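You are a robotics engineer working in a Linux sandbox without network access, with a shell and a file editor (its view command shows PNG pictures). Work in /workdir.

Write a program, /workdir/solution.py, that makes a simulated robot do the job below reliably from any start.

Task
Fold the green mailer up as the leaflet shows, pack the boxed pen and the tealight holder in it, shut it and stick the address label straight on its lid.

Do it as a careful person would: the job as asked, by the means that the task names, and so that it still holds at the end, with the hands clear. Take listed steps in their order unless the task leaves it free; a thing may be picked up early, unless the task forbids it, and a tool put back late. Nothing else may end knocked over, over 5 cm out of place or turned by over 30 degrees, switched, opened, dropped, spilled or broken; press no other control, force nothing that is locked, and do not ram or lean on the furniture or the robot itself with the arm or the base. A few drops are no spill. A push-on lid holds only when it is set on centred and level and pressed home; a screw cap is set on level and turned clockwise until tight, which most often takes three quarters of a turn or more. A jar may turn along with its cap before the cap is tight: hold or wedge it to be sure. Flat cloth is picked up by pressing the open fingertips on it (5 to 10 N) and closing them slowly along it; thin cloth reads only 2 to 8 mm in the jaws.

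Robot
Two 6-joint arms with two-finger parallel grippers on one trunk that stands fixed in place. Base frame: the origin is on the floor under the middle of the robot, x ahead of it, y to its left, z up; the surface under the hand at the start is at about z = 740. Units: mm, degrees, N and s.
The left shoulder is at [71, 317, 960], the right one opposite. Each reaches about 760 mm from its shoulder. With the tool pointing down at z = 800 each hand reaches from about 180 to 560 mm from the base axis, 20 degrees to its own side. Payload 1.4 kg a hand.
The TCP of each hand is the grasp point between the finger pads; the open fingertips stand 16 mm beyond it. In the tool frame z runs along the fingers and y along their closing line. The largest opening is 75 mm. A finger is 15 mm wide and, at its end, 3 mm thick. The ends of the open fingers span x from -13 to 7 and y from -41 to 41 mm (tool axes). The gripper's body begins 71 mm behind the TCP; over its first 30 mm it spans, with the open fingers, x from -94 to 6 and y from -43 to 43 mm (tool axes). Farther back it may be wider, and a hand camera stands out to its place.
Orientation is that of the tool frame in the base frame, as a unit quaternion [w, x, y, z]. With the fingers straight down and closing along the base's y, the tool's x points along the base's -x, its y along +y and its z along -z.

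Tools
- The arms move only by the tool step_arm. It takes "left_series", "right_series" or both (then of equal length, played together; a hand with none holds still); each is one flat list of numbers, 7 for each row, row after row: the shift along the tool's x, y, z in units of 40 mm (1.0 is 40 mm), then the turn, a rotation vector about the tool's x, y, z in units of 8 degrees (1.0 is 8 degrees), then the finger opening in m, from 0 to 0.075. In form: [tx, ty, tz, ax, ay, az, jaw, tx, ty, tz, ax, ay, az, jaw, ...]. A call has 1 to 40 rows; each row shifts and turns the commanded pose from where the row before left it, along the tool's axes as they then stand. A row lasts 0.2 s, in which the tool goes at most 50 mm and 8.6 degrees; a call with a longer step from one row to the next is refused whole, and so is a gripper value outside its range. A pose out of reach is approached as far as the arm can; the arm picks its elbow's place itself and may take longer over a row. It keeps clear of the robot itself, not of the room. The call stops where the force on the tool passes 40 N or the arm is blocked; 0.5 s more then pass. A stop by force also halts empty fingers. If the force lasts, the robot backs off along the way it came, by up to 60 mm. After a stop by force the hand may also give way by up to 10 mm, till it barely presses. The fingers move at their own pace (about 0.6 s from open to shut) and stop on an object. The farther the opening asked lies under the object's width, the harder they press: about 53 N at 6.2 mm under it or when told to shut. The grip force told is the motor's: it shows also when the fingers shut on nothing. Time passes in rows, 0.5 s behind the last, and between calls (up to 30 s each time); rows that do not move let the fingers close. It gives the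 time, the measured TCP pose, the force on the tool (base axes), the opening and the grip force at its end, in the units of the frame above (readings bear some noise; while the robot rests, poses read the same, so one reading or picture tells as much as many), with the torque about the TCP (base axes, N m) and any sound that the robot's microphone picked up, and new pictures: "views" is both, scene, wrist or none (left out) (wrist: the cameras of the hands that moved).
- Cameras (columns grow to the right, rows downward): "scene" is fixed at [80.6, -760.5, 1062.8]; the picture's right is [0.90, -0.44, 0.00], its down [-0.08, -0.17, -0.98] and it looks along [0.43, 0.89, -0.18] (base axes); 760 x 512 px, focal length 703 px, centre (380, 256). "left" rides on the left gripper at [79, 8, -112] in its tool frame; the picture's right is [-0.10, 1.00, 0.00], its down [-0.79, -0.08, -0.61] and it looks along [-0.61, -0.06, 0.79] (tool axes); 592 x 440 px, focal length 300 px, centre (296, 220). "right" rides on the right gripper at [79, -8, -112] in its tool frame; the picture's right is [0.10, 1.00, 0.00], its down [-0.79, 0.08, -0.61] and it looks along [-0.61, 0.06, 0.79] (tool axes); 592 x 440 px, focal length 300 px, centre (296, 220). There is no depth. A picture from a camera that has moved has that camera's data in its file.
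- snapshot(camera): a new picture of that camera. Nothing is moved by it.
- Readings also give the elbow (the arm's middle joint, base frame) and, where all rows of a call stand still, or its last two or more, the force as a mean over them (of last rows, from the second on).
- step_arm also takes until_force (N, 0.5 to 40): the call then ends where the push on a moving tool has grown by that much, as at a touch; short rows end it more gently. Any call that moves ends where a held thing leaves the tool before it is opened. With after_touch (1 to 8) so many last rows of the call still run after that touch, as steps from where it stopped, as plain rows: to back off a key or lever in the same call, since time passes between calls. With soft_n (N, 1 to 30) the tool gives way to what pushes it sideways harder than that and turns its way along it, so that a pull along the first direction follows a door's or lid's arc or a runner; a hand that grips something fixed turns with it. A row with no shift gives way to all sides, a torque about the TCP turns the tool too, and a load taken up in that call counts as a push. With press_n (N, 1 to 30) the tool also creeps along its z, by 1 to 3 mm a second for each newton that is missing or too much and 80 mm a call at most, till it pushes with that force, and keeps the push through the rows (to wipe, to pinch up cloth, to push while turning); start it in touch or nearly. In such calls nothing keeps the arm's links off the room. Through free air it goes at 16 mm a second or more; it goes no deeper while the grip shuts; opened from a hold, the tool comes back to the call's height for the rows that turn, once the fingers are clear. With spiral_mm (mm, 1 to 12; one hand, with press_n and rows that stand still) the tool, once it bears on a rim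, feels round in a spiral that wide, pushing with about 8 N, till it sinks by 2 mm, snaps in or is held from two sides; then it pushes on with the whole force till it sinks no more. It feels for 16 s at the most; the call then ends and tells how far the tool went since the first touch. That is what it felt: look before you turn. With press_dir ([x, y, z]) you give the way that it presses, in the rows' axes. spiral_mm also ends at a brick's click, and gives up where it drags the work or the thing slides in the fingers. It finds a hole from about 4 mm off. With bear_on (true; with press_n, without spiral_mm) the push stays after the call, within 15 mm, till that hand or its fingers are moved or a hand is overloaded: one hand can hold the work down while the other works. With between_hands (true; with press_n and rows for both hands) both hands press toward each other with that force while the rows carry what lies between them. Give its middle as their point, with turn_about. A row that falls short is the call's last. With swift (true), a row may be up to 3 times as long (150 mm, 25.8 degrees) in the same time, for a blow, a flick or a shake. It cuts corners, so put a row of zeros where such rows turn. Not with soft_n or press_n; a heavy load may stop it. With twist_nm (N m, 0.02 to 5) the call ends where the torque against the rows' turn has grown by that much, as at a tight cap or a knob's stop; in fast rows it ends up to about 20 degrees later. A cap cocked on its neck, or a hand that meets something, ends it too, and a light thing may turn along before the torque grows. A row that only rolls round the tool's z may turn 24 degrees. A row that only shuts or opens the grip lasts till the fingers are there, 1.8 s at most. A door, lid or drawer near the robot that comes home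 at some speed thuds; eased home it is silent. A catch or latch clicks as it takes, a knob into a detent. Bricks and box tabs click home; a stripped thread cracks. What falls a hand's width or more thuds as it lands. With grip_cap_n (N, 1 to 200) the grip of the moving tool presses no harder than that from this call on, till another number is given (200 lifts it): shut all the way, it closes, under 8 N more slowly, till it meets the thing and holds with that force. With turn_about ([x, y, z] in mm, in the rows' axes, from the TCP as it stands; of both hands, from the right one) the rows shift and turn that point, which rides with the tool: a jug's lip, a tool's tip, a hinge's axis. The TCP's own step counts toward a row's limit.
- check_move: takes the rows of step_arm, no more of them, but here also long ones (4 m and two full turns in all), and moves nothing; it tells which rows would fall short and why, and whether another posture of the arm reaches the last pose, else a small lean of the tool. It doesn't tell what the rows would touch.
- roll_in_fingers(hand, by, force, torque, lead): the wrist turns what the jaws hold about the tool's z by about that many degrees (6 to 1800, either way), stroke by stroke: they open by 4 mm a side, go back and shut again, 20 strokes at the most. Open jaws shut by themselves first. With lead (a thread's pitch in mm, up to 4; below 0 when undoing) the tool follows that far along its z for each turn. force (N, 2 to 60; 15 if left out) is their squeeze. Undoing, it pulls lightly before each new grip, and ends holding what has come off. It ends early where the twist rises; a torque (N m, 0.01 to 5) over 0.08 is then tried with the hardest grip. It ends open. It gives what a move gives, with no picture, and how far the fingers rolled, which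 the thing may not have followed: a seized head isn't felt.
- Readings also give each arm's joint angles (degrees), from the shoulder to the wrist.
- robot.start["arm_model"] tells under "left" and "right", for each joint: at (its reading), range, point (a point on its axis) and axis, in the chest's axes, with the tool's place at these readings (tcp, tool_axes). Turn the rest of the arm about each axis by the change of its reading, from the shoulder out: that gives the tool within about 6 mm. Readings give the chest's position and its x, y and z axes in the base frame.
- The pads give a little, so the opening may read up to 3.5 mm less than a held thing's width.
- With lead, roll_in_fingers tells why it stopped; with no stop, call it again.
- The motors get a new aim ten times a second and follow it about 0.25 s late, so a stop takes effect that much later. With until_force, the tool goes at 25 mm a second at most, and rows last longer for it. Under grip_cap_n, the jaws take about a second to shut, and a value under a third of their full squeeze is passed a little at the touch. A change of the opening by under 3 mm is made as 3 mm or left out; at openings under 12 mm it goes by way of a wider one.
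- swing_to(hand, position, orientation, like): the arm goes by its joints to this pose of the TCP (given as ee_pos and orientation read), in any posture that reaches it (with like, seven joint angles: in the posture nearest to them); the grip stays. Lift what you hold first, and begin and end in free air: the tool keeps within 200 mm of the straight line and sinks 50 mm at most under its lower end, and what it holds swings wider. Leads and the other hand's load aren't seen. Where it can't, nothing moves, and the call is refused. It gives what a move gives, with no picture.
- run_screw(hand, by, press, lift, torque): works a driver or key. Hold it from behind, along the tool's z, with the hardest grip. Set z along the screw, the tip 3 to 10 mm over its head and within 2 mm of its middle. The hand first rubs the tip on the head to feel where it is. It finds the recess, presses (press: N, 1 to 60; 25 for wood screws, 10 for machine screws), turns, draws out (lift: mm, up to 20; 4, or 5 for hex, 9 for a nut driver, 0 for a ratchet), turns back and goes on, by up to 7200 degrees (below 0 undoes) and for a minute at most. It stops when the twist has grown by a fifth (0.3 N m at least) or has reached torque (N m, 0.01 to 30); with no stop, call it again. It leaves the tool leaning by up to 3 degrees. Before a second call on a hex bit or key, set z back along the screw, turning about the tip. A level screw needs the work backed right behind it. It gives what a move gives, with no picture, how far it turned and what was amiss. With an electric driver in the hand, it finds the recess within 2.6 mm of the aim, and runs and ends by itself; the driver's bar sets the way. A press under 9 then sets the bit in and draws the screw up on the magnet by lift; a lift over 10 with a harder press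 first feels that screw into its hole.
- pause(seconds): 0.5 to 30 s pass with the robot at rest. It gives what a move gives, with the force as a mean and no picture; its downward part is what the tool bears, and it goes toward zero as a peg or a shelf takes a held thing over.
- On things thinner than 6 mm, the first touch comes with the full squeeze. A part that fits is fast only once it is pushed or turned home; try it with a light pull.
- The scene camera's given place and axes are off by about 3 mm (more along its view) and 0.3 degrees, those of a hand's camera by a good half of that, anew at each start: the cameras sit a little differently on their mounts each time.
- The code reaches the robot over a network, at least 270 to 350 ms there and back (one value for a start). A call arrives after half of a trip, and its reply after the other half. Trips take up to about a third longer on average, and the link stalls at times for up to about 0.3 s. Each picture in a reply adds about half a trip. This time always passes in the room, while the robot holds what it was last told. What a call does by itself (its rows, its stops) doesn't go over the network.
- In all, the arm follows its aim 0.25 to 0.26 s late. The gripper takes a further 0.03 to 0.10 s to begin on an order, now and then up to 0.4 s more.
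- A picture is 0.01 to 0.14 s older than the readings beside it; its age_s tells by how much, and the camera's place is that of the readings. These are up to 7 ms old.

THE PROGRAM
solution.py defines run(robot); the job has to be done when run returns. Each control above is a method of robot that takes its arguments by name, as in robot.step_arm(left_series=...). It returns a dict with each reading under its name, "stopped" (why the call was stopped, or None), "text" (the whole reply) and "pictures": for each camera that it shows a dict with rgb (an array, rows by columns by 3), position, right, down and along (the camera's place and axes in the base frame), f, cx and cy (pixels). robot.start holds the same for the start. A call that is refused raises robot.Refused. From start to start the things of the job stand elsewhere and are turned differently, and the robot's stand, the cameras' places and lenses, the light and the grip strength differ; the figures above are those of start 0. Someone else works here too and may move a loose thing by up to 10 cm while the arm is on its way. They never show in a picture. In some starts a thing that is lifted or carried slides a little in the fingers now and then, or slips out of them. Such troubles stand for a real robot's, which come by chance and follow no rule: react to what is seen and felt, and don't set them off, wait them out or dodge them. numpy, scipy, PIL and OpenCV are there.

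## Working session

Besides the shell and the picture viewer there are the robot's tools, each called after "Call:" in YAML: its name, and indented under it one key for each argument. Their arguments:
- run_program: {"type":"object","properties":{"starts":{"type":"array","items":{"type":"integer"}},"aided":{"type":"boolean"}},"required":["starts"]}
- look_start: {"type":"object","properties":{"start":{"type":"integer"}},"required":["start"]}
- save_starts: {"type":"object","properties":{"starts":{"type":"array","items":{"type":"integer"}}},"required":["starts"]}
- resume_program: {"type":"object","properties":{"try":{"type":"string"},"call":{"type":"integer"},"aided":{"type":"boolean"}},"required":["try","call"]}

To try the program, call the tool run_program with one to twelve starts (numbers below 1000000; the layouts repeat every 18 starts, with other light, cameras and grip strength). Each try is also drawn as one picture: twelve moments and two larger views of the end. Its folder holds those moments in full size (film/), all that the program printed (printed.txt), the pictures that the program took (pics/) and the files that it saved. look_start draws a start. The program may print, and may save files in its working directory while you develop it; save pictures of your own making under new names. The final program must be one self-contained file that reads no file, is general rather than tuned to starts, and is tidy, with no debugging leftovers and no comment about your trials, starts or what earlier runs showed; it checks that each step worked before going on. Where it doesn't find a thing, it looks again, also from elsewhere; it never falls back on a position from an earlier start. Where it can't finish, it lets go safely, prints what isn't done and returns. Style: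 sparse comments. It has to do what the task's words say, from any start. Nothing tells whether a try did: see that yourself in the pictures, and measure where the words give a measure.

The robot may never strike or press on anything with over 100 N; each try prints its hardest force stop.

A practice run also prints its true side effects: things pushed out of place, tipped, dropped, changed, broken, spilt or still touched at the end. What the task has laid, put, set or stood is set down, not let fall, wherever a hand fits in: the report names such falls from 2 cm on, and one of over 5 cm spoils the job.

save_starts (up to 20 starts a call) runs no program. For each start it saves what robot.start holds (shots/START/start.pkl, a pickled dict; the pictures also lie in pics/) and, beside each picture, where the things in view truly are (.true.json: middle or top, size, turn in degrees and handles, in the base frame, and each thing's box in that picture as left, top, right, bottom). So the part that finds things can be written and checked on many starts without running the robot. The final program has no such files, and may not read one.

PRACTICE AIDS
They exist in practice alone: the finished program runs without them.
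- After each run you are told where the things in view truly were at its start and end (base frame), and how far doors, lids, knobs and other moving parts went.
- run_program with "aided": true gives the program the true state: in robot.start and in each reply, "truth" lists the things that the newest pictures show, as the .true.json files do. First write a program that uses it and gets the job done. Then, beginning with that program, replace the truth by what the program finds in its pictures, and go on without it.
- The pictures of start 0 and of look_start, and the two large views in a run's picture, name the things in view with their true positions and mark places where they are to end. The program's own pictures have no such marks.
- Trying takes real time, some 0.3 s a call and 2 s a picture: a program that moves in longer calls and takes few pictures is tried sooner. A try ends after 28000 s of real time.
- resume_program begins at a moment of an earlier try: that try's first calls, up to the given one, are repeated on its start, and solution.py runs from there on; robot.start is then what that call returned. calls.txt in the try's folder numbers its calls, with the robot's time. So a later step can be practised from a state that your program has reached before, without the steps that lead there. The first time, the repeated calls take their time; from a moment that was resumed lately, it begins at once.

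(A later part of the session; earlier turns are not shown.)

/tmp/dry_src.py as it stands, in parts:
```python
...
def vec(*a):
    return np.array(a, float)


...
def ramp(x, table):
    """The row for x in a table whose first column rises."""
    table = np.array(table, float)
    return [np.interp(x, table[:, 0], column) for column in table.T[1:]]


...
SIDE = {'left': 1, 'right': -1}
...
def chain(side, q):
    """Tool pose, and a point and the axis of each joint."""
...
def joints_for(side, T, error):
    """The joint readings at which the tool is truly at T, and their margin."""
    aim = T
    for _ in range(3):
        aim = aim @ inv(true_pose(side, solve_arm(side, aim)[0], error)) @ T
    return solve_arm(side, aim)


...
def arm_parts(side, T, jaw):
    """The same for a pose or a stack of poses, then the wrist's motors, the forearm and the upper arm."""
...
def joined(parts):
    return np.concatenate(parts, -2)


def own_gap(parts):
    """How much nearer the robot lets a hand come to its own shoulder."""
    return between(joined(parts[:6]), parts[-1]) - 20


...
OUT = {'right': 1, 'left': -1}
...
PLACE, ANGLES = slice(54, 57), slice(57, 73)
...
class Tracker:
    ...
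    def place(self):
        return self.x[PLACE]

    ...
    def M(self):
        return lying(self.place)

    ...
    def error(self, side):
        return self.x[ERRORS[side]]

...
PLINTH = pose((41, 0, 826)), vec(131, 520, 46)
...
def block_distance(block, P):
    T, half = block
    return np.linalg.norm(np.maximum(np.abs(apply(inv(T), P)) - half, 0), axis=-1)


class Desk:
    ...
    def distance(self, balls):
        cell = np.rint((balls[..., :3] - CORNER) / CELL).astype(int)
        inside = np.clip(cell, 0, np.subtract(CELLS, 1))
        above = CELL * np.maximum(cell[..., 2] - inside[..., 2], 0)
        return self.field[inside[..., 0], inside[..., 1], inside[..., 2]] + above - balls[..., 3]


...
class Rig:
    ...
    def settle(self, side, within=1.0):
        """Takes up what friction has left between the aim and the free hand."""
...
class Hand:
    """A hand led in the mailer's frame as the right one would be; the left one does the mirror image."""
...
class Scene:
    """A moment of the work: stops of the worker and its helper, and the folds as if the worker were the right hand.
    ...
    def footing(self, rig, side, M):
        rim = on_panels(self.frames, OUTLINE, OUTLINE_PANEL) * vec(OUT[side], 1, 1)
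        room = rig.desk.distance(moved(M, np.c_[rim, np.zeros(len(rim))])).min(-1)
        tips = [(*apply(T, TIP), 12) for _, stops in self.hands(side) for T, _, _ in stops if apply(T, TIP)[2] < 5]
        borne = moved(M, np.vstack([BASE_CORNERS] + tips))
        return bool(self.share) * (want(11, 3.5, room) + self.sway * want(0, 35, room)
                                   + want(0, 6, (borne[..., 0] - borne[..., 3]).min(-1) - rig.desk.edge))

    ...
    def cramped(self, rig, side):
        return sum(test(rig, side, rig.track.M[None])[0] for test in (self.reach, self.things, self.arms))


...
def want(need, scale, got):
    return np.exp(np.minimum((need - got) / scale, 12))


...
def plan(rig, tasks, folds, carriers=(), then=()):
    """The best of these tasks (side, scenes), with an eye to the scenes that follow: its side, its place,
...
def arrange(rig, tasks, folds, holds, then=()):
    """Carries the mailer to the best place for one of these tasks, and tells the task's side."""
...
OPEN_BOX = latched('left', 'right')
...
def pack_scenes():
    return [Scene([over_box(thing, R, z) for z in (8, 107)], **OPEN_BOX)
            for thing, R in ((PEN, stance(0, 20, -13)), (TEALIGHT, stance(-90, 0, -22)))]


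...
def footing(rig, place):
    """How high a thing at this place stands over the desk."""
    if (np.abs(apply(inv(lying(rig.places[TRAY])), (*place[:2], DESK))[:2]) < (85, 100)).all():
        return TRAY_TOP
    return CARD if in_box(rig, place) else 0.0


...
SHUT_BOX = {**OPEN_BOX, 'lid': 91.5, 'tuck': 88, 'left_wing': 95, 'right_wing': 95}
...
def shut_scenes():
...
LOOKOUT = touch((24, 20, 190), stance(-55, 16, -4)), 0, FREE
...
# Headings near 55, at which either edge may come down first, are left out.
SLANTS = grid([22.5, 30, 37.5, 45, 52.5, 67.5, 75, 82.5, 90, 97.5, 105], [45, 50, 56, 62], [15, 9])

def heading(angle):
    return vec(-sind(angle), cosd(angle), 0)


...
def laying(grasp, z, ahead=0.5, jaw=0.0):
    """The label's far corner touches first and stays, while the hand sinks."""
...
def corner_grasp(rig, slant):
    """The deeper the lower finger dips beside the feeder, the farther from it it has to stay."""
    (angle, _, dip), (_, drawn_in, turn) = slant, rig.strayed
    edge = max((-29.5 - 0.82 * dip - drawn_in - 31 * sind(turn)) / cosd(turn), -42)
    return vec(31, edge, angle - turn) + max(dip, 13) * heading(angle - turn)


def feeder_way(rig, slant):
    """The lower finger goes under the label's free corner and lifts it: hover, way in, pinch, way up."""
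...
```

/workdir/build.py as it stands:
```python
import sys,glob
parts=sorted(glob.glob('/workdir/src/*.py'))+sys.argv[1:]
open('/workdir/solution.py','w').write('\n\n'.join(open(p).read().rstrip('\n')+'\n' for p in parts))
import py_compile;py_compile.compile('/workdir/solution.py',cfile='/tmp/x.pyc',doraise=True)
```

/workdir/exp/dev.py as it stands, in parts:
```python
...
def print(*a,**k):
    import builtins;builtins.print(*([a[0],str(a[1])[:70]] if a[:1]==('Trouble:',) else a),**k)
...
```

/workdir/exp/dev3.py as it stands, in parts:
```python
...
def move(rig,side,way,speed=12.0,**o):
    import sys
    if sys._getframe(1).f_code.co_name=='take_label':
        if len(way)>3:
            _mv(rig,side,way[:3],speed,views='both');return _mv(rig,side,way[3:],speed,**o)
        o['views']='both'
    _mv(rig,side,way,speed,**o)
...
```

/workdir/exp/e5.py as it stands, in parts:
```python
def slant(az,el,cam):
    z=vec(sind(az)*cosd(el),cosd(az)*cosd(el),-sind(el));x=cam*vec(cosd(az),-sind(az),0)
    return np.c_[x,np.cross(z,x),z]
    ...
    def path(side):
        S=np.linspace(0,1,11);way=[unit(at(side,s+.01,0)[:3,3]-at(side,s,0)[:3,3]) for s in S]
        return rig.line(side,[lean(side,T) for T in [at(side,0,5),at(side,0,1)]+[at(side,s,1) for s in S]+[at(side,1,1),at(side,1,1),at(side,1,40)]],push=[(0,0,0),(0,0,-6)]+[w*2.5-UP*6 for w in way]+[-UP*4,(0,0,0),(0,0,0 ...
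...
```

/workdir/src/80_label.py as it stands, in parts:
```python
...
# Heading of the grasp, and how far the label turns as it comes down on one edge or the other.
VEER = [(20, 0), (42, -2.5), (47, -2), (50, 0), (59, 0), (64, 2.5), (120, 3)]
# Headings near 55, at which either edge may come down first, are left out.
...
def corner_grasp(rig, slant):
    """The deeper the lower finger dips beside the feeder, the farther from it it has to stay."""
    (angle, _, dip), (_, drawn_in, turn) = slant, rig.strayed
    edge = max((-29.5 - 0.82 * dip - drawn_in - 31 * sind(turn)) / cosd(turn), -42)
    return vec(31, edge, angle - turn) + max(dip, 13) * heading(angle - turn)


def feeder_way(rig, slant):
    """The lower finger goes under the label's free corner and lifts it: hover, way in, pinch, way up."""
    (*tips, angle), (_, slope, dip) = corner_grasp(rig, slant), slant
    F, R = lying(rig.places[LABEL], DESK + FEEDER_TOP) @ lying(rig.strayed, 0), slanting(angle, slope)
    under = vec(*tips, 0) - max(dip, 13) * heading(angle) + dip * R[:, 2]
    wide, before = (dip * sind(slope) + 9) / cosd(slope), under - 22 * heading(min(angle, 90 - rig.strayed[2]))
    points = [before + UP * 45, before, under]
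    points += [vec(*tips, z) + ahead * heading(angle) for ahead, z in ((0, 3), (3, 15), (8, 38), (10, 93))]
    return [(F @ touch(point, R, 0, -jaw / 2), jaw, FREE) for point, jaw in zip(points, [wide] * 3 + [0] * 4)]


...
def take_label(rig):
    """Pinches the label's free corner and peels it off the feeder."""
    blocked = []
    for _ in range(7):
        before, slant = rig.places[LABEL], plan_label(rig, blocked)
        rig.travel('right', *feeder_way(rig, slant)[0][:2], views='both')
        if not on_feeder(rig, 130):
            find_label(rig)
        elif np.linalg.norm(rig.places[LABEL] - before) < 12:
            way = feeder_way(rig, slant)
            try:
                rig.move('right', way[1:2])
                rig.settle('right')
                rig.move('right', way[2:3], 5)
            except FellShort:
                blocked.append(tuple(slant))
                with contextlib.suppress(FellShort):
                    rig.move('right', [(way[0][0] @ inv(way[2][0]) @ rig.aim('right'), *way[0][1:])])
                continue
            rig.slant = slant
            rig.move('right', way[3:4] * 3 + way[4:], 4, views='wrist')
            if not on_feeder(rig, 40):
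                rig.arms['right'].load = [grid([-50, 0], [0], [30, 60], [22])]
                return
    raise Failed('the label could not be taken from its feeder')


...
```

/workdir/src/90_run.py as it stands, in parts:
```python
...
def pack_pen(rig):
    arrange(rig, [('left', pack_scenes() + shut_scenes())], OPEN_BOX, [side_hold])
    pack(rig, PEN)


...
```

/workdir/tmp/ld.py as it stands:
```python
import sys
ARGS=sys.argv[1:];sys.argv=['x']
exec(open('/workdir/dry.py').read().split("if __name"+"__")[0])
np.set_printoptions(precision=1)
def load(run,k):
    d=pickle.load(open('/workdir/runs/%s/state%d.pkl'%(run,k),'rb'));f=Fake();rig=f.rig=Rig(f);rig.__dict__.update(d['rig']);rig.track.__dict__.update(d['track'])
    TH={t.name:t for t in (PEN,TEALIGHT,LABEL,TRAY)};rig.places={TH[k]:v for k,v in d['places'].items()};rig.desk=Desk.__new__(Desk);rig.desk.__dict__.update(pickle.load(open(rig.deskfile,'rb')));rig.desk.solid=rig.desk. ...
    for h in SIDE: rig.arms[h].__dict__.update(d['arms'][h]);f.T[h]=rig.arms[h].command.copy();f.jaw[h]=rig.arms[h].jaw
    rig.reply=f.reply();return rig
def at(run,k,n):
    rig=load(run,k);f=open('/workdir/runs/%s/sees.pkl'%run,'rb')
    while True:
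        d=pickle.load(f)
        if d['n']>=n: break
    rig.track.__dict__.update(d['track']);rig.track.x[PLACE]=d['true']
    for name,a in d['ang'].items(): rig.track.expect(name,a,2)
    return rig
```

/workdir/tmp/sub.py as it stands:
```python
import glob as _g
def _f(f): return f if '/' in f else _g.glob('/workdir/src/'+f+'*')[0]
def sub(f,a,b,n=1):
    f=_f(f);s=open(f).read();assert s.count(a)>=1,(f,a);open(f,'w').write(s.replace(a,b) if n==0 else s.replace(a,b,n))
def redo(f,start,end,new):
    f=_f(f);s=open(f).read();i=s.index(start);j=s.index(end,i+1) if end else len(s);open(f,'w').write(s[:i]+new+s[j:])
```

```bash
cd /workdir && cat > /tmp/e.py <<'E'
exec(open('tmp/sub.py').read())
redo('80_','def plan_label','def on_feeder','''def awkward(rig, slant, berth=0.0):
    """How awkward it is to take the label at this heading, slope and dip."""
    T = np.array([stop[0] for stop in feeder_way(rig, slant)])[[0, 1, 2, 6]]
    joints, margins = zip(*(joints_for('right', P, rig.track.error('right')) for P in T))
    read = arm_parts('right', np.array([chain('right', q)[0] for q in joints]), 35)
    balls = joined(read[:-1])
    body = min((block_distance(PLINTH, balls[..., :3]) - balls[..., 3]).min(), own_gap(read).min())
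    room = rig.desk.distance(joined(arm_parts('right', T, 35)[2:-1])).min()
    oddness = np.abs(slant - (55, 45, 15)) @ (1 / 50, 1 / 10, 1 / 3) + want(slant[0], 7, 95)
    return want(12, 5, min(margins)) + want(12 + berth, 5, body) + want(5, 5, room) + oddness


def label_scene(rig, slant=None, side='right'):
    """Laying the label, which turns in the fingers as it peels off the feeder."""
    grasp = corner_grasp(rig, min(SLANTS, key=functools.partial(awkward, rig)) if slant is None else slant)
    turn = ramp(grasp[2], [(67, -3), (105, 13)])[0]
    stops = [laying(grasp + (0, 0, turn + off), *at) for off in (-8, 8) for at in ((75,), (7, -40))], [LOOKOUT]
    return Scene(*stops[::OUT[side]], **SHUT_BOX)


def plan_label(rig, blocked):
    def cost(slant):
        alone = awkward(rig, slant, 6 * len(blocked)) + min(label_scene(rig, slant).cramped(rig, 'right'), 40)
        return alone * (1 + 3 * blocked.count(tuple(slant)))

    return min(SLANTS, key=cost)


''')
E
python3 /tmp/e.py; grep -n "^OUT\|^SIDE" src/*.py; python3 build.py exp/dev.py; cat > tmp/plab4.py <<'E'
exec(open('/workdir/tmp/ld.py').read())
import glob,os
from multiprocessing import Pool
def one(d):
    run=os.path.basename(d);rig=load(run,5);s=int(run.split('start')[1]);o=[run,'L%d'%(s%18),'at',np.round(rig.track.place)]
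    carriers=[(side_hold,Hand(rig,side)) for side in SIDE];t0=time.time()
    base=pack_scenes()+shut_scenes();ls=label_scene(rig,side='left');t1=time.time()-t0;keep=rig.track.place.copy()
    for sc in (base,base+[ls]):
        rig.track.x[PLACE]=keep
        _,goal,_=plan(rig,[('left',sc)],OPEN_BOX,carriers);rig.track.x[PLACE]=goal
        sl=plan_label(rig,[]);g=corner_grasp(rig,sl);g[2]+=ramp(g[2],[(67,-3),(105,13)])[0]
        q=joints_for('right',rig.track.M@laying(g,7,-40)[0],rig.track.error('right'))
        o+=['|',np.round(goal),'c %.1f'%sum(x.cramped(rig,'left')+x.footing(rig,'left',rig.track.M[None])[0] for x in base),sl,'elb %.0f m %.0f'%(q[0][2],q[1])]
    return ' '.join(map(str,o))+' %.1fs'%t1
ds=[d for d in sorted(glob.glob('/workdir/runs/10[356]_start*')) if os.path.exists(d+'/state5.pkl')]
seen={}
for d in ds[::-1]: seen.setdefault(int(d.split('start')[1])%18,d)
with Pool(6) as p:
    for l in p.imap(one,[seen[k] for k in sorted(seen)]): print(l)
E
nproc; timeout 500 python3 tmp/plab4.py
```

```text
src/10_kin.py:4:SIDE = {'left': 1, 'right': -1}
src/20_card.py:5:OUT = {'right': 1, 'left': -1}
src/45_plan.py:5:OUTLINE = np.vstack([RIM[::4, :3]] + [panel.corners for panel in PANELS])
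src/45_plan.py:6:OUTLINE_PANEL = np.concatenate([RIM_PANEL[::4]] + [np.full(len(panel.corners), k) for k, panel in enumerate(PANELS)])
src/65_sides.py:11:OUTER_FACE = 99.6
2
105_start198 L0 at [421. 171. -82.] | [414.  47. -88.] c 3.0 [52.5 45.  15. ] elb 148 m 27 | [407.  86. -85.] c 4.0 [52.5 45.  15. ] elb 144 m 31 1.2s
105_start199 L1 at [425.  67. -84.] | [407.  26. -90.] c 3.0 [97.5 56.  15. ] elb 98 m 28 | [407.  27. -90.] c 3.0 [97.5 56.  15. ] elb 98 m 28 1.1s
105_start200 L2 at [430. 158. -82.] | [414.  47. -88.] c 3.0 [52.5 45.  15. ] elb 151 m 24 | [413.  47. -88.] c 3.0 [52.5 45.  15. ] elb 151 m 24 1.2s
105_start201 L3 at [431. -12. -90.] | [406.   6. -92.] c 2.9 [75. 45. 15.] elb 142 m 33 | [413.  47. -88.] c 3.2 [52.5 45.  15. ] elb 150 m 25 1.2s
105_start202 L4 at [446.  75. -88.] | [414.  47. -88.] c 3.0 [52.5 45.  15. ] elb 154 m 21 | [413.  27. -90.] c 2.9 [52.5 45.  15. ] elb 157 m 18 1.1s
105_start203 L5 at [420. 148. -82.] | [414.  47. -88.] c 3.0 [45. 45. 15.] elb 153 m 22 | [420.  47. -88.] c 3.1 [45. 45. 15.] elb 152 m 23 1.1s
105_start204 L6 at [425.  22. -86.] | [387.  -6. -95.] c 3.0 [30. 45.  9.] elb 170 m 5 | [427.  34. -88.] c 3.9 [30. 45. 15.] elb 158 m 17 1.1s
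105_start205 L7 at [428. -10. -89.] | [387.  -6. -95.] c 2.9 [82.5 62.  15. ] elb 138 m 37 | [420.  40. -88.] c 3.5 [52.5 45.  15. ] elb 148 m 27 1.1s
106_start224 L8 at [426.  81. -83.] | [414.  47. -88.] c 3.0 [97.5 62.   9. ] elb 84 m 29 | [414.  47. -88.] c 3.0 [97.5 62.   9. ] elb 84 m 29 1.1s
106_start207 L9 at [423. 123. -82.] | [414.  47. -88.] c 3.0 [52.5 45.  15. ] elb 153 m 22 | [420.  47. -88.] c 3.1 [45. 45. 15.] elb 155 m 20 1.1s
106_start226 L10 at [438.  50. -90.] | [407.  26. -90.] c 2.9 [105.  62.   9.] elb 83 m 29 | [374.   7. -95.] c 3.0 [105.  62.   9.] elb 104 m 28 1.1s
106_start209 L11 at [ 431. -154.  -99.] | [ 366.  -34. -100.] c 3.1 [90. 62. 15.] elb 139 m 34 | [407.  20. -90.] c 4.6 [52.5 50.  15. ] elb 156 m 19 1.2s
106_start210 L12 at [ 418. -115.  -96.] | [373. -20. -98.] c 3.0 [90. 62. 15.] elb 135 m 32 | [420.  40. -88.] c 3.6 [52.5 45.  15. ] elb 150 m 25 1.2s
106_start229 L13 at [446. -91. -96.] | [ 366.  -34. -100.] c 3.4 [90. 62. 15.] elb 141 m 34 | [414.  -7. -90.] c 10.0 [30. 62. 15.] elb 165 m 10 1.2s
106_start230 L14 at [424.  18. -87.] | [406.   6. -92.] c 3.1 [30. 45. 15.] elb 164 m 11 | [427.  34. -88.] c 3.9 [30. 45. 15.] elb 156 m 19 1.2s
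105_start213 L15 at [432.  51. -86.] | [432.  51. -86.] c 4.2 [82.5 50.  15. ] elb 119 m 33 | [432.  51. -86.] c 4.2 [82.5 50.  15. ] elb 119 m 33 1.2s
106_start232 L16 at [417.  56. -89.] | [417.  56. -89.] c 5.1 [52.5 50.  15. ] elb 152 m 23 | [417.  56. -89.] c 5.1 [52.5 50.  15. ] elb 152 m 23 1.2s
106_start233 L17 at [437.  99. -84.] | [414.  47. -88.] c 3.0 [52.5 45.  15. ] elb 150 m 25 | [420.  47. -88.] c 3.1 [52.5 45.  15. ] elb 148 m 27 1.2s
```

```bash
cd /workdir && cat > /tmp/e.py <<'E'
exec(open('tmp/sub.py').read())
redo('80_','def label_scene','def plan_label','''def label_scene(rig, slant, side='right'):
    """Laying the label, which turns in the fingers as it peels off the feeder."""
    grasp = corner_grasp(rig, slant)
    turn = ramp(grasp[2], [(67, 0), (105, 13)])[0]
    stops = [laying(grasp + (0, 0, turn + off), *at) for off in (-9, 9) for at in ((75,), (7, -40))], [LOOKOUT]
    return Scene(*stops[::OUT[side]], **SHUT_BOX)


''')
sub('90_','''    arrange(rig, [('left', pack_scenes() + shut_scenes())], OPEN_BOX, [side_hold])
''','''    """The mailer first goes to where it can be packed, shut and labelled."""
    slant = min(SLANTS, key=functools.partial(awkward, rig))
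    far_round = [label_scene(rig, slant + (5, 0, 0), 'left')] if slant[0] > 90 else []
    arrange(rig, [('left', pack_scenes() + shut_scenes() + far_round)], OPEN_BOX, [side_hold])
''')
s=open('tmp/plab4.py').read().replace("ls=label_scene(rig,side='left')","s0=min(SLANTS,key=functools.partial(awkward,rig));ls=label_scene(rig,s0+(5,0,0),'left');o+=[s0]").replace("(base,base+[ls])","(base,base+[ls])[:1+(s0[0]>90)]").replace("rig.track.x[PLACE]=goal\n","rig.track.x[PLACE]=goal+vec(8,0,6)\n").replace("(67,-3)","(67,0)")
open('tmp/plab4.py','w').write(s)
E
python3 /tmp/e.py;  python3 build.py exp/dev.py; timeout 500 python3 tmp/plab4.py
```

```text
105_start198 L0 at [421. 171. -82.] [52.5 45.  15. ] | [414.  47. -88.] c 34.3 [52.5 45.  15. ] elb 140 m 35 1.1s
105_start199 L1 at [425.  67. -84.] [97.5 56.  15. ] | [407.  26. -90.] c 18.1 [97.5 56.  15. ] elb 82 m 28 | [400.  33. -90.] c 14.2 [97.5 56.  15. ] elb 85 m 28 1.0s
105_start200 L2 at [430. 158. -82.] [52.5 45.  15. ] | [414.  47. -88.] c 34.3 [52.5 45.  15. ] elb 143 m 32 1.1s
105_start201 L3 at [431. -12. -90.] [52.5 45.  15. ] | [406.   6. -92.] c 16.5 [67.5 45.  15. ] elb 141 m 34 1.1s
105_start202 L4 at [446.  75. -88.] [52.5 45.  15. ] | [414.  47. -88.] c 34.3 [52.5 45.  15. ] elb 145 m 30 1.0s
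105_start203 L5 at [420. 148. -82.] [37.5 45.  15. ] | [414.  47. -88.] c 34.3 [45. 45. 15.] elb 146 m 29 1.1s
105_start204 L6 at [425.  22. -86.] [22.5 45.  15. ] | [387.  -6. -95.] c 14.6 [22.5 45.   9. ] elb 169 m 6 1.2s
105_start205 L7 at [428. -10. -89.] [52.5 45.  15. ] | [387.  -6. -95.] c 14.5 [67.5 50.  15. ] elb 147 m 28 1.2s
106_start224 L8 at [426.  81. -83.] [97.5 62.   9. ] | [414.  47. -88.] c 34.3 [90. 62.  9.] elb 86 m 29 | [394.  40. -90.] c 12.2 [97.5 62.   9. ] elb 80 m 29 1.2s
106_start207 L9 at [423. 123. -82.] [45. 45. 15.] | [414.  47. -88.] c 34.3 [45. 45. 15.] elb 149 m 26 1.2s
106_start226 L10 at [438.  50. -90.] [105.  62.   9.] | [407.  26. -90.] c 18.1 [82.5 62.   9. ] elb 118 m 31 | [366. -13. -98.] c 12.6 [105.  62.   9.] elb 98 m 30 1.2s
106_start209 L11 at [ 431. -154.  -99.] [45. 45. 15.] | [ 366.  -34. -100.] c 12.5 [82.5 62.  15. ] elb 139 m 34 1.2s
106_start210 L12 at [ 418. -115.  -96.] [52.5 45.  15. ] | [373. -20. -98.] c 14.3 [82.5 62.  15. ] elb 135 m 33 1.1s
106_start229 L13 at [446. -91. -96.] [22.5 56.  15. ] | [ 366.  -34. -100.] c 12.8 [82.5 62.  15. ] elb 141 m 34 1.2s
106_start230 L14 at [424.  18. -87.] [22.5 45.  15. ] | [406.   6. -92.] c 16.6 [22.5 45.  15. ] elb 162 m 13 1.1s
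105_start213 L15 at [432.  51. -86.] [82.5 50.  15. ] | [432.  51. -86.] c 255.7 [82.5 50.  15. ] elb 104 m 29 0.9s
106_start232 L16 at [417.  56. -89.] [52.5 50.  15. ] | [417.  56. -89.] c 11.7 [52.5 50.  15. ] elb 144 m 31 0.9s
106_start233 L17 at [437.  99. -84.] [52.5 45.  15. ] | [414.  47. -88.] c 34.3 [52.5 45.  15. ] elb 142 m 33 0.9s
```

```bash
cd /workdir && cat > /tmp/e.py <<'E'
exec(open('tmp/sub.py').read())
sub('80_',"+ max(dip, 13) * heading(angle - turn)","+ dip * heading(angle - turn)")
sub('80_',"under = vec(*tips, 0) - max(dip, 13) * heading(angle) + dip * R[:, 2]","under = vec(*tips, 0) + dip * (R[:, 2] - heading(angle))")
sub('80_',"""                rig.move('right', way[1:2])
                rig.settle('right')
                rig.move('right', way[2:3], 5)
""","""                for stop, speed in zip(way[1:3], (12, 5)):
                    rig.move('right', [stop], speed)
                    rig.settle('right')
""")
sub('80_',"min(label_scene(rig, slant).cramped(rig, 'right'), 40)","min(label_scene(rig, slant).cramped(rig, 'right'), 40)")
E
python3 /tmp/e.py; cat exp/dev.py > exp/dev3.py; cat >> exp/dev3.py <<'E'
def plan_label(rig,b): return vec(105,62,9)
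E
python3 build.py exp/dev3.py
```

```text
(no output)
```

Call:
resume_program:
  try: "106_start226"
  call: 315
  aided: true

```text
start 226: the program ran to its end; ended at 1155 s after 36 calls; force stops 0; side effects: none; picture: runs/109_start226/film.png
truly, at the start (base frame, mm): green mailer middle [293.0, -54.0, 741.0], turned -74.0 degrees; boxed pen middle [465.0, 404.0, 758.0], turned -6.0 degrees; green mailer inside top [296.0, -53.0, 743.0], turned -74.0 degrees; tealight holder middle [472.0, 312.0, 759.0], turned -8.0 degrees; address label middle [244.0, -358.0, 815.0], turned -105.0 degrees; green mailer left inner wall middle [235.0, 146.0, 741.0], turned to 0.0 degrees (shut 90.0, open 0.0); green mailer left wall top middle [245.0, 110.0, 741.0], turned to 0.0 degrees (shut 90.0, open 0.0); green mailer front wall middle [203.0, -80.0, 741.0], turned to 0.0 degrees (shut 90.0, open 0.0); green mailer left outer wall middle [256.0, 74.0, 741.0], turned to -0.0 degrees (shut 90.0, open 0.0); green mailer left back ear middle [348.0, 88.0, 741.0], turned to 0.0 degrees (shut 90.0, open 0.0); green mailer right front ear middle [237.0, -196.0, 741.0], turned to -0.0 degrees (shut 90.0, open 0.0); green mailer right outer wall middle [329.0, -182.0, 741.0], turned to -0.0 degrees (shut 90.0, open 0.0); green mailer back wall middle [383.0, -28.0, 741.0], turned to -0.0 degrees (shut 90.0, open 0.0); green mailer right wall top middle [340.0, -218.0, 741.0], turned to 0.0 degrees (shut 90.0, open 0.0); green mailer right back ear middle [415.0, -145.0, 741.0], turned to 0.0 degrees (shut 90.0, open 0.0); green mailer left lid wing middle [440.0, 105.0, 741.0], turned to 0.0 degrees (shut 90.0, open 0.0)
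truly, at the end (base frame, mm): green mailer middle [425.0, 30.0, 741.0], turned -83.0 degrees; address label middle [433.0, 9.0, 810.0], turned -87.0 degrees; label feeder middle [283.0, -369.0, 777.0], turned -107.0 degrees; order board middle [458.0, 354.0, 744.0], turned -8.0 degrees; green mailer left wall top middle [413.0, 124.0, 811.0], turned to 80.7 degrees (shut 90.0, open 0.0); green mailer left outer wall middle [413.0, 128.0, 776.0], turned to 89.7 degrees (shut 90.0, open 0.0); green mailer left inner wall middle [413.0, 120.0, 778.0], turned to 98.6 degrees (shut 90.0, open 0.0); green mailer left lid wing middle [416.0, 111.0, 783.0], turned to 103.1 degrees (shut 90.0, open 0.0); green mailer right wall top middle [437.0, -65.0, 811.0], turned to 81.5 degrees (shut 90.0, open 0.0); green mailer right outer wall middle [438.0, -68.0, 776.0], turned to 89.7 degrees (shut 90.0, open 0.0); green mailer right inner wall middle [437.0, -61.0, 778.0], turned to 97.9 degrees (shut 90.0, open 0.0); green mailer lid middle [425.0, 30.0, 808.0], turned to 91.3 degrees (shut 90.0, open 0.0); green mailer front wall middle [366.0, 22.0, 776.0], turned to 89.4 degrees (shut 90.0, open 0.0); green mailer tuck flap middle [369.0, 23.0, 775.0], turned to 88.3 degrees (shut 90.0, open 0.0); green mailer back wall middle [483.0, 37.0, 776.0], turned to 91.0 degrees (shut 90.0, open 0.0)
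truly, parts that move: green mailer left inner wall turns from 90 (shut) to 0 (open) degrees: 0 at the start, 0 to 98.6 on the way, 98.6 at the end; green mailer left wall top turns from 90 (shut) to 0 (open) degrees: 0 at the start, 0 to 80.7 on the way, 80.7 at the end; green mailer front wall turns from 90 (shut) to 0 (open) degrees: 0 at the start, 0 to 89.4 on the way, 89.4 at the end; green mailer left outer wall turns from 90 (shut) to 0 (open) degrees: -0 at the start, -0 to 89.7 on the way, 89.7 at the end; green mailer left back ear turns from 90 (shut) to 0 (open) degrees: 0 at the start, 0 to 0 on the way, 0 at the end; green mailer right front ear turns from 90 (shut) to 0 (open) degrees: -0 at the start, -0 to 89.5 on the way, 89.5 at the end; green mailer right outer wall turns from 90 (shut) to 0 (open) degrees: -0 at the start, -0 to 89.7 on the way, 89.7 at the end; green mailer back wall turns from 90 (shut) to 0 (open) degrees: -0 at the start, -0 to 91 on the way, 91 at the end
calls 350 351
```

```bash
cd /workdir && grep -v "see " runs/109_start226/trace.txt | cut -c1-130 | head -32;  rm -f /tmp/m.png; P=runs/108_start226/pics; python3 - <<'E'
import cv2,numpy as np
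P='/workdir/runs/108_start226/pics/'
ims=[cv2.resize(cv2.imread(P+f'{n}_scene.png')[90:280,220:440],None,fx=2.2,fy=2.2,interpolation=cv2.INTER_CUBIC) for n in (393,394,395,396,397,400)]
cv2.imwrite('/tmp/m.png',np.vstack([np.hstack(ims[:3]),np.hstack(ims[3:])]))
E
```

```text
resume 1053.2_[ off 3.5
316 take_label:2371 R e 0,-1,-2 F 1,1,0 g36 dM -2,-4,0  lab(365,-228,75 y-23 t0)
317 take_label:2378 R e -2,-1,-1 F 1,-1,2 g36 dM -2,-4,0  lab(365,-228,75 y-23 t0)
318 settle:1068 R e -2,0,-1 F -1,-1,0 g36 dM -2,-4,0 
319 settle:1068 R e 0,0,0 F 1,1,-1 g36 dM -2,-4,0 
320 take_label:2378 R e 3,0,1 F 3,0,0 g36 dM -2,-4,0  lab(365,-228,75 y-23 t0)
321 settle:1068 R e 3,0,0 F 5,-1,1 g36 dM -2,-4,0 
322 settle:1068 R e 3,0,0 F 3,-1,1 g36 dM -2,-4,0 
323 settle:1068 R e 3,0,0 F 5,-2,2 g36 dM -2,-4,0 
324 take_label:2386 R e -2,3,0 F 0,0,-1 g0 dM -2,-4,0  lab(367,-222,161 y-61 t62)
325 stick_label:2420 R e -1,2,0 F 0,5,-1 g0 dM -2,-4,0  lab(18,5,138 y-22 t35)
326 approach:1382 L e 0,-1,2 F -2,-3,-1 g0 dM -2,-4,0 
327 stick_label:2423 R e 0,2,1 F 0,0,1 g0 dM -1,-3,0  lab(19,4,128 y-21 t35)
328 settle:1068 R e 0,1,-1 F 0,1,0 g0 dM -1,-3,0 
329 settle:1068 R e 0,1,-1 F 1,2,1 g0 dM -1,-3,0 
330 settle:1068 R e 1,0,-2 F 0,9,-1 g0 dM -1,-3,0 
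   grasp [ 22.3 -39.2 105. ] [ 27.5 -34.1 118.5] [105.  62.   9.]
332 stick_label:2423 R e 0,0,0 F 1,-8,0 g0 dM -1,-3,0  lab(15,-1,127 y-8 t35)
   grasp [ 27.5 -34.1 118.5] [ 26.2 -36.  118.5] [105.  62.   9.]
334 stick_label:2426 R e -1,1,0 F 0,1,1 g0 dM -1,-3,0  lab(14,-1,122 y-8 t35)
335 settle:1068 R e 0,-1,-2 F 1,3,0 g0 dM -1,-3,0 
336 settle:1068 R e 0,0,-1 F 0,3,-1 g0 dM -1,-3,0 
337 stick_label:2429 R e -1,2,3 F 0,-3,1 g0 dM -1,-3,0  lab(16,2,79 y0 t12)
338 stick_label:2431 L e 2,0,0 F -2,-2,-1 g0 dM -1,-3,0  lab(16,2,79 y0 t12)
339 stick_label:2432 L e 0,-2,5 F -2,-1,8 g0 dM -1,-3,0  lab(16,3,79 y-1 t12)
340 stick_label:2433 R e -3,8,-3 F -1,12,-1 g14 dM -1,-3,0  lab(22,5,71 y-4 t3)
341 stick_label:2434 L e 0,0,0 F -6,-5,-2 g0 dM -1,-3,0  lab(22,5,70 y-4 t2)
342 park:1128 R e -2,0,2 F 1,2,2 g14 dM -2,-5,0 
343 approach:1382 L e 0,1,0 F 3,5,1 g60 dM -2,-5,0 
344 label:2454 L e 0,0,0 F 0,0,1 g0 dM -2,-3,0  lab(22,6,70 y-4 t2)
345 label:2456 L e -1,-2,-1 F 0,-1,-2 g0 dM -2,-3,0  lab(22,6,70 y-4 t2)
347 label:2456 L e 0,0,-2 F 5,5,-1 g0 dM -2,-3,0  lab(22,6,70 y-4 t2)
```

View /tmp/m.png

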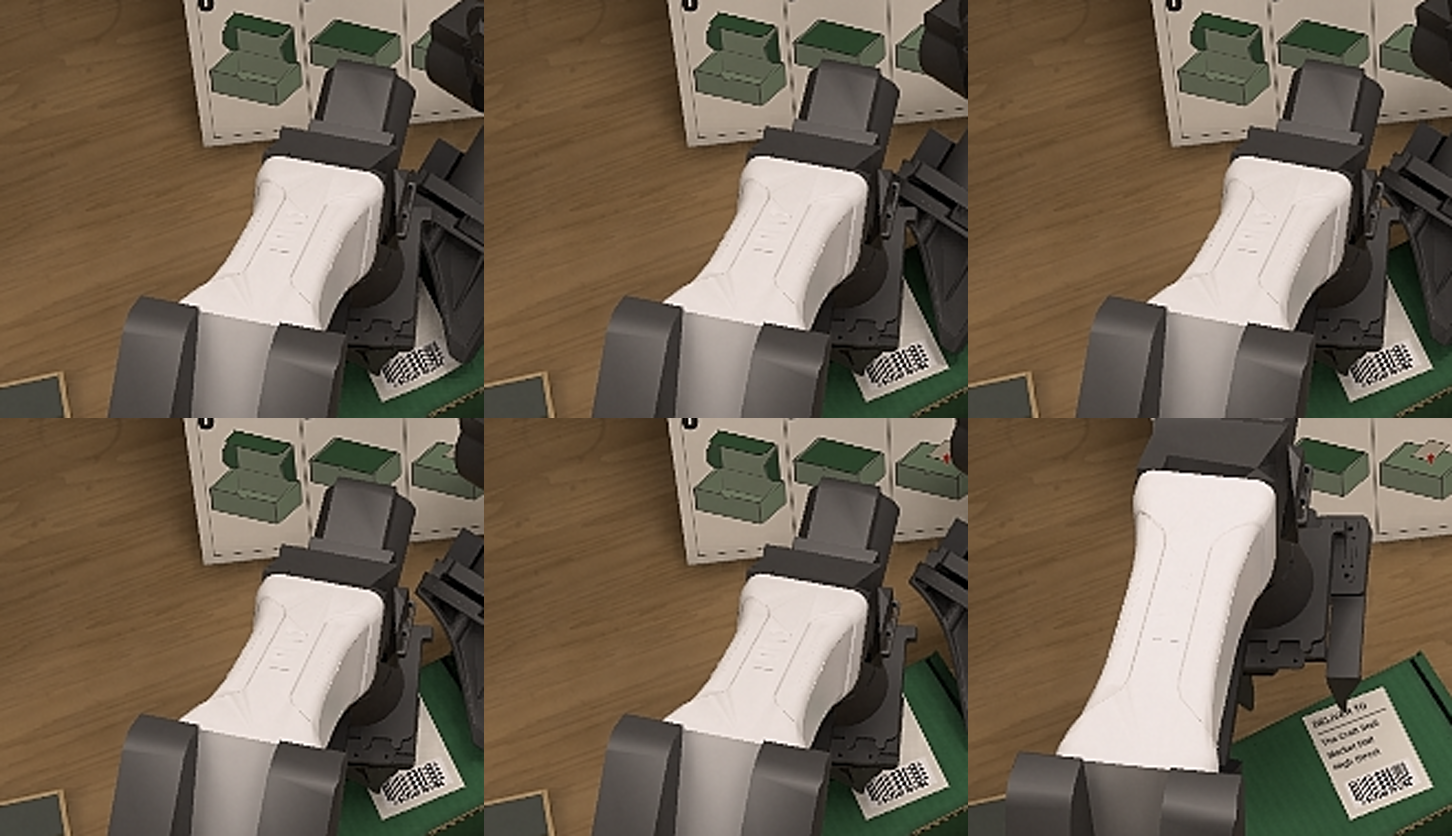

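```bash
cd /workdir && cat > /tmp/e.py <<'E'
exec(open('tmp/sub.py').read())
sub('80_',"""                for stop, speed in zip(way[1:3], (12, 5)):
                    rig.move('right', [stop], speed)
                    rig.settle('right')
""","""                rig.move('right', way[1:2])
                rig.settle('right')
                rig.move('right', way[2:3], 5)
""")
sub('80_',"(64, 2.5), (120, 3)]","(64, 2.5), (100, 2.5), (120, 1.5)]")
E
python3 /tmp/e.py; cat exp/dev.py > exp/dev3.py; cat >> exp/dev3.py <<'E'
def plan_label(rig,b): return vec(105,62,12.5-3*len(b))
E
python3 build.py exp/dev3.py
```

```text
(no output)
```

Call:
resume_program:
  try: "106_start226"
  call: 315
  aided: true

```text
start 226: the program ran to its end; ended at 1152 s after 34 calls; force stops 0; side effects: none; picture: runs/110_start226/film.png
truly, at the start (base frame, mm): green mailer middle [293.0, -54.0, 741.0], turned -74.0 degrees; boxed pen middle [465.0, 404.0, 758.0], turned -6.0 degrees; green mailer inside top [296.0, -53.0, 743.0], turned -74.0 degrees; tealight holder middle [472.0, 312.0, 759.0], turned -8.0 degrees; address label middle [244.0, -358.0, 815.0], turned -105.0 degrees; green mailer left inner wall middle [235.0, 146.0, 741.0], turned to 0.0 degrees (shut 90.0, open 0.0); green mailer left wall top middle [245.0, 110.0, 741.0], turned to 0.0 degrees (shut 90.0, open 0.0); green mailer front wall middle [203.0, -80.0, 741.0], turned to 0.0 degrees (shut 90.0, open 0.0); green mailer left outer wall middle [256.0, 74.0, 741.0], turned to -0.0 degrees (shut 90.0, open 0.0); green mailer left back ear middle [348.0, 88.0, 741.0], turned to 0.0 degrees (shut 90.0, open 0.0); green mailer right front ear middle [237.0, -196.0, 741.0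], turned to -0.0 degrees (shut 90.0, open 0.0); green mailer right outer wall middle [329.0, -182.0, 741.0], turned to -0.0 degrees (shut 90.0, open 0.0); green mailer back wall middle [383.0, -28.0, 741.0], turned to -0.0 degrees (shut 90.0, open 0.0); green mailer right wall top middle [340.0, -218.0, 741.0], turned to 0.0 degrees (shut 90.0, open 0.0); green mailer right back ear middle [415.0, -145.0, 741.0], turned to 0.0 degrees (shut 90.0, open 0.0); green mailer left lid wing middle [440.0, 105.0, 741.0], turned to 0.0 degrees (shut 90.0, open 0.0)
truly, at the end (base frame, mm): green mailer middle [425.0, 32.0, 741.0], turned -83.0 degrees; address label middle [430.0, 13.0, 810.0], turned -81.0 degrees; label feeder middle [283.0, -370.0, 777.0], turned -106.0 degrees; order board middle [458.0, 354.0, 744.0], turned -8.0 degrees; green mailer left wall top middle [413.0, 126.0, 811.0], turned to 80.7 degrees (shut 90.0, open 0.0); green mailer left outer wall middle [413.0, 130.0, 776.0], turned to 89.7 degrees (shut 90.0, open 0.0); green mailer left inner wall middle [414.0, 123.0, 778.0], turned to 98.6 degrees (shut 90.0, open 0.0); green mailer left lid wing middle [416.0, 113.0, 783.0], turned to 103.1 degrees (shut 90.0, open 0.0); green mailer right wall top middle [438.0, -62.0, 811.0], turned to 81.5 degrees (shut 90.0, open 0.0); green mailer right outer wall middle [438.0, -66.0, 776.0], turned to 89.7 degrees (shut 90.0, open 0.0); green mailer right inner wall middle [437.0, -59.0, 778.0], turned to 97.8 degrees (shut 90.0, open 0.0); green mailer lid middle [426.0, 32.0, 808.0], turned to 91.3 degrees (shut 90.0, open 0.0); green mailer front wall middle [366.0, 24.0, 776.0], turned to 89.4 degrees (shut 90.0, open 0.0); green mailer tuck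 flap middle [369.0, 25.0, 775.0], turned to 88.3 degrees (shut 90.0, open 0.0); green mailer back wall middle [483.0, 39.0, 776.0], turned to 91.0 degrees (shut 90.0, open 0.0)
truly, parts that move: green mailer left inner wall turns from 90 (shut) to 0 (open) degrees: 0 at the start, 0 to 98.6 on the way, 98.6 at the end; green mailer left wall top turns from 90 (shut) to 0 (open) degrees: 0 at the start, 0 to 80.7 on the way, 80.7 at the end; green mailer front wall turns from 90 (shut) to 0 (open) degrees: 0 at the start, 0 to 89.4 on the way, 89.4 at the end; green mailer left outer wall turns from 90 (shut) to 0 (open) degrees: -0 at the start, -0 to 89.7 on the way, 89.7 at the end; green mailer left back ear turns from 90 (shut) to 0 (open) degrees: 0 at the start, 0 to 0 on the way, 0 at the end; green mailer right front ear turns from 90 (shut) to 0 (open) degrees: -0 at the start, -0 to 89.5 on the way, 89.5 at the end; green mailer right outer wall turns from 90 (shut) to 0 (open) degrees: -0 at the start, -0 to 89.7 on the way, 89.7 at the end; green mailer back wall turns from 90 (shut) to 0 (open) degrees: -0 at the start, -0 to 91 on the way, 91 at the end
calls 348 349
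```

```bash
cd /workdir; grep -v "see " runs/110_start226/trace.txt | cut -c1-150 | head -26
```

```text
resume 1053.2_[ off 3.5
316 take_label:2371 R e 0,-1,-1 F 1,1,1 g42 dM -2,-4,0  lab(365,-228,75 y-23 t0)
317 take_label:2377 R e -2,0,-1 F 4,0,0 g42 dM -2,-4,0  lab(365,-228,75 y-23 t0)
318 settle:1068 R e -1,-1,-1 F -3,-1,0 g42 dM -2,-4,0 
319 settle:1068 R e -1,0,-1 F -1,0,0 g42 dM -2,-4,0 
320 settle:1068 R e 0,1,0 F -1,-1,0 g42 dM -2,-4,0 
321 take_label:2379 R e 3,-1,2 F 3,-2,0 g43 dM -2,-4,0  lab(365,-228,75 y-23 t0)
322 take_label:2386 R e 1,0,-1 F 0,-1,0 g0 dM -2,-4,0  lab(366,-224,160 y-53 t64)
323 stick_label:2420 R e 0,2,0 F 1,3,0 g0 dM -2,-4,0  lab(16,4,138 y-15 t36)
324 approach:1382 L e 0,-2,1 F -2,-3,-1 g0 dM -2,-4,0 
325 stick_label:2423 R e 0,0,-2 F 0,1,1 g0 dM -2,-3,0  lab(15,2,126 y-14 t36)
326 settle:1068 R e 0,0,-1 F 1,-4,-2 g0 dM -2,-3,0 
327 settle:1068 R e 0,0,-1 F 0,-2,0 g0 dM -2,-3,0 
   grasp [ 18.9 -43.  105. ] [ 24.  -40.4 113.5] [105.   62.   12.5]
329 stick_label:2423 R e 0,-1,0 F 0,-3,0 g0 dM -2,-3,0  lab(14,-2,128 y-5 t35)
   grasp [ 24.  -40.4 113.5] [ 23.6 -41.8 113. ] [105.   62.   12.5]
331 stick_label:2426 R e -1,-1,-1 F 0,3,0 g0 dM -2,-3,0  lab(14,-3,121 y-6 t36)
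332 settle:1068 R e 0,-1,-1 F 1,1,0 g0 dM -2,-3,0 
333 settle:1068 R e 0,1,1 F 0,-4,2 g0 dM -2,-3,0 
334 settle:1068 R e -1,0,2 F 1,5,0 g0 dM -2,-3,0 
335 stick_label:2429 R e 0,2,0 F -1,-3,1 g0 dM -2,-3,0  lab(17,2,78 y2 t9)
336 stick_label:2431 L e 3,0,0 F 3,3,0 g0 dM -2,-3,0  lab(17,2,78 y2 t9)
337 stick_label:2432 L e -1,0,1 F 2,2,8 g0 dM -2,-3,0  lab(17,2,78 y1 t9)
338 stick_label:2433 R e 0,0,1 F 0,-3,0 g14 dM -2,-3,0  lab(20,3,71 y2 t3)
339 stick_label:2434 L e 0,1,1 F -5,-5,-2 g0 dM -2,-3,0  lab(20,3,71 y2 t2)
340 park:1128 R e -3,-1,-1 F 0,1,1 g14 dM -2,-3,0 
```

```bash
cd /workdir && cat > /tmp/e.py <<'E'
exec(open('tmp/sub.py').read())
sub('80_',"[45, 50, 56, 62], [15, 9])","[45, 50, 56, 62], [15, 12, 9])")
sub('80_',"oddness = np.abs(slant - (55, 45, 15)) @ (1 / 50, 1 / 10, 1 / 3) + want(slant[0], 7, 95)","oddness = abs(slant[0] - 55) / 50 + want(slant[0], 7, 95) + (slant[1] - 45) / 10 + (slant[2] - 15) ** 2 / 6")
sub('80_',"(67, 0), (105, 13)","(67, 0), (105, 11)")
E
python3 /tmp/e.py; python3 build.py exp/dev.py; timeout 500 python3 tmp/plab4.py | sed 's/c [0-9.]* //g' | cut -c1-200; python3 dry.py 8 2>&1 | tail -5
```

```text
105_start198 L0 at [421. 171. -82.] [52.5 45.  15. ] | [414.  47. -88.] [52.5 45.  15. ] elb 140 m 35 1.6s
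105_start199 L1 at [425.  67. -84.] [97.5 56.  15. ] | [407.  26. -90.] [97.5 56.  15. ] elb 80 m 28 | [400.  33. -90.] [97.5 56.  15. ] elb 83 m 28 1.5s
105_start200 L2 at [430. 158. -82.] [52.5 45.  15. ] | [414.  47. -88.] [52.5 45.  15. ] elb 143 m 32 1.6s
105_start201 L3 at [431. -12. -90.] [52.5 45.  15. ] | [406.   6. -92.] [67.5 45.  15. ] elb 140 m 35 1.7s
105_start202 L4 at [446.  75. -88.] [52.5 45.  15. ] | [414.  47. -88.] [52.5 45.  15. ] elb 145 m 30 1.7s
105_start203 L5 at [420. 148. -82.] [37.5 45.  15. ] | [414.  47. -88.] [45. 45. 15.] elb 146 m 29 1.6s
105_start204 L6 at [425.  22. -86.] [22.5 45.  15. ] | [387.  -6. -95.] [22.5 45.  15. ] elb 170 m 5 1.9s
105_start205 L7 at [428. -10. -89.] [52.5 45.  15. ] | [387.  -6. -95.] [67.5 50.  15. ] elb 147 m 28 1.8s
106_start224 L8 at [426.  81. -83.] [97.5 62.  12. ] | [414.  47. -88.] [75. 62. 12.] elb 118 m 36 | [394.  40. -90.] [97.5 62.  12. ] elb 79 m 29 1.8s
106_start207 L9 at [423. 123. -82.] [45. 45. 15.] | [414.  47. -88.] [45. 45. 15.] elb 149 m 26 1.9s
106_start226 L10 at [438.  50. -90.] [105.  62.  12.] | [407.  26. -90.] [82.5 62.  12. ] elb 118 m 30 | [366. -13. -98.] [105.  62.  12.] elb 96 m 30 1.9s
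106_start209 L11 at [ 431. -154.  -99.] [45. 45. 15.] | [ 366.  -34. -100.] [82.5 62.  15. ] elb 139 m 34 1.8s
106_start210 L12 at [ 418. -115.  -96.] [52.5 45.  15. ] | [373. -20. -98.] [82.5 62.  15. ] elb 135 m 33 1.9s
106_start229 L13 at [446. -91. -96.] [22.5 56.  15. ] | [ 366.  -34. -100.] [82.5 62.  15. ] elb 141 m 34 1.9s
106_start230 L14 at [424.  18. -87.] [22.5 45.  15. ] | [406.   6. -92.] [22.5 45.  15. ] elb 162 m 13 1.8s
105_start213 L15 at [432.  51. -86.] [82.5 50.  15. ] | [432.  51. -86.] [82.5 50.  15. ] elb 104 m 29 1.6s
106_start232 L16 at [417.  56. -89.] [52.5 50.  15. ] | [417.  56. -89.] [52.5 50.  15. ] elb 144 m 31 1.8s
106_start233 L17 at [437.  99. -84.] [52.5 45.  15. ] | [414.  47. -88.] [52.5 45.  15. ] elb 142 m 33 1.5s
   front wall [393.  14. -82.] thing 3 rcam turn_wall:1663[ 296. -448.  827.]row2/17 
   second side wall [413.  66. -82.] thing 5 rmotor push_ears:1823[ 605. -185.  888.]row5/6 
   pen [394.  40. -90.] thing 1 lcam take:2036[186. 371. 883.]row4/5 
   label [394.  40. -90.] arms 20 body-body stick_label:2433 
   calls 204 t 577 cpu 94
```

```bash
cd /workdir && python3 build.py && cp -r src old/src_run111 && cp solution.py old/solution_run111.py && wc solution.py && python3 -m pyflakes solution.py 2>&1 | head; awk 'length>125' solution.py | wc -l; grep -n "open(\|pickle\|truth" solution.py
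```

```text
  2519  14761 115125 solution.py
python3.13: No module named pyflakes
0
```

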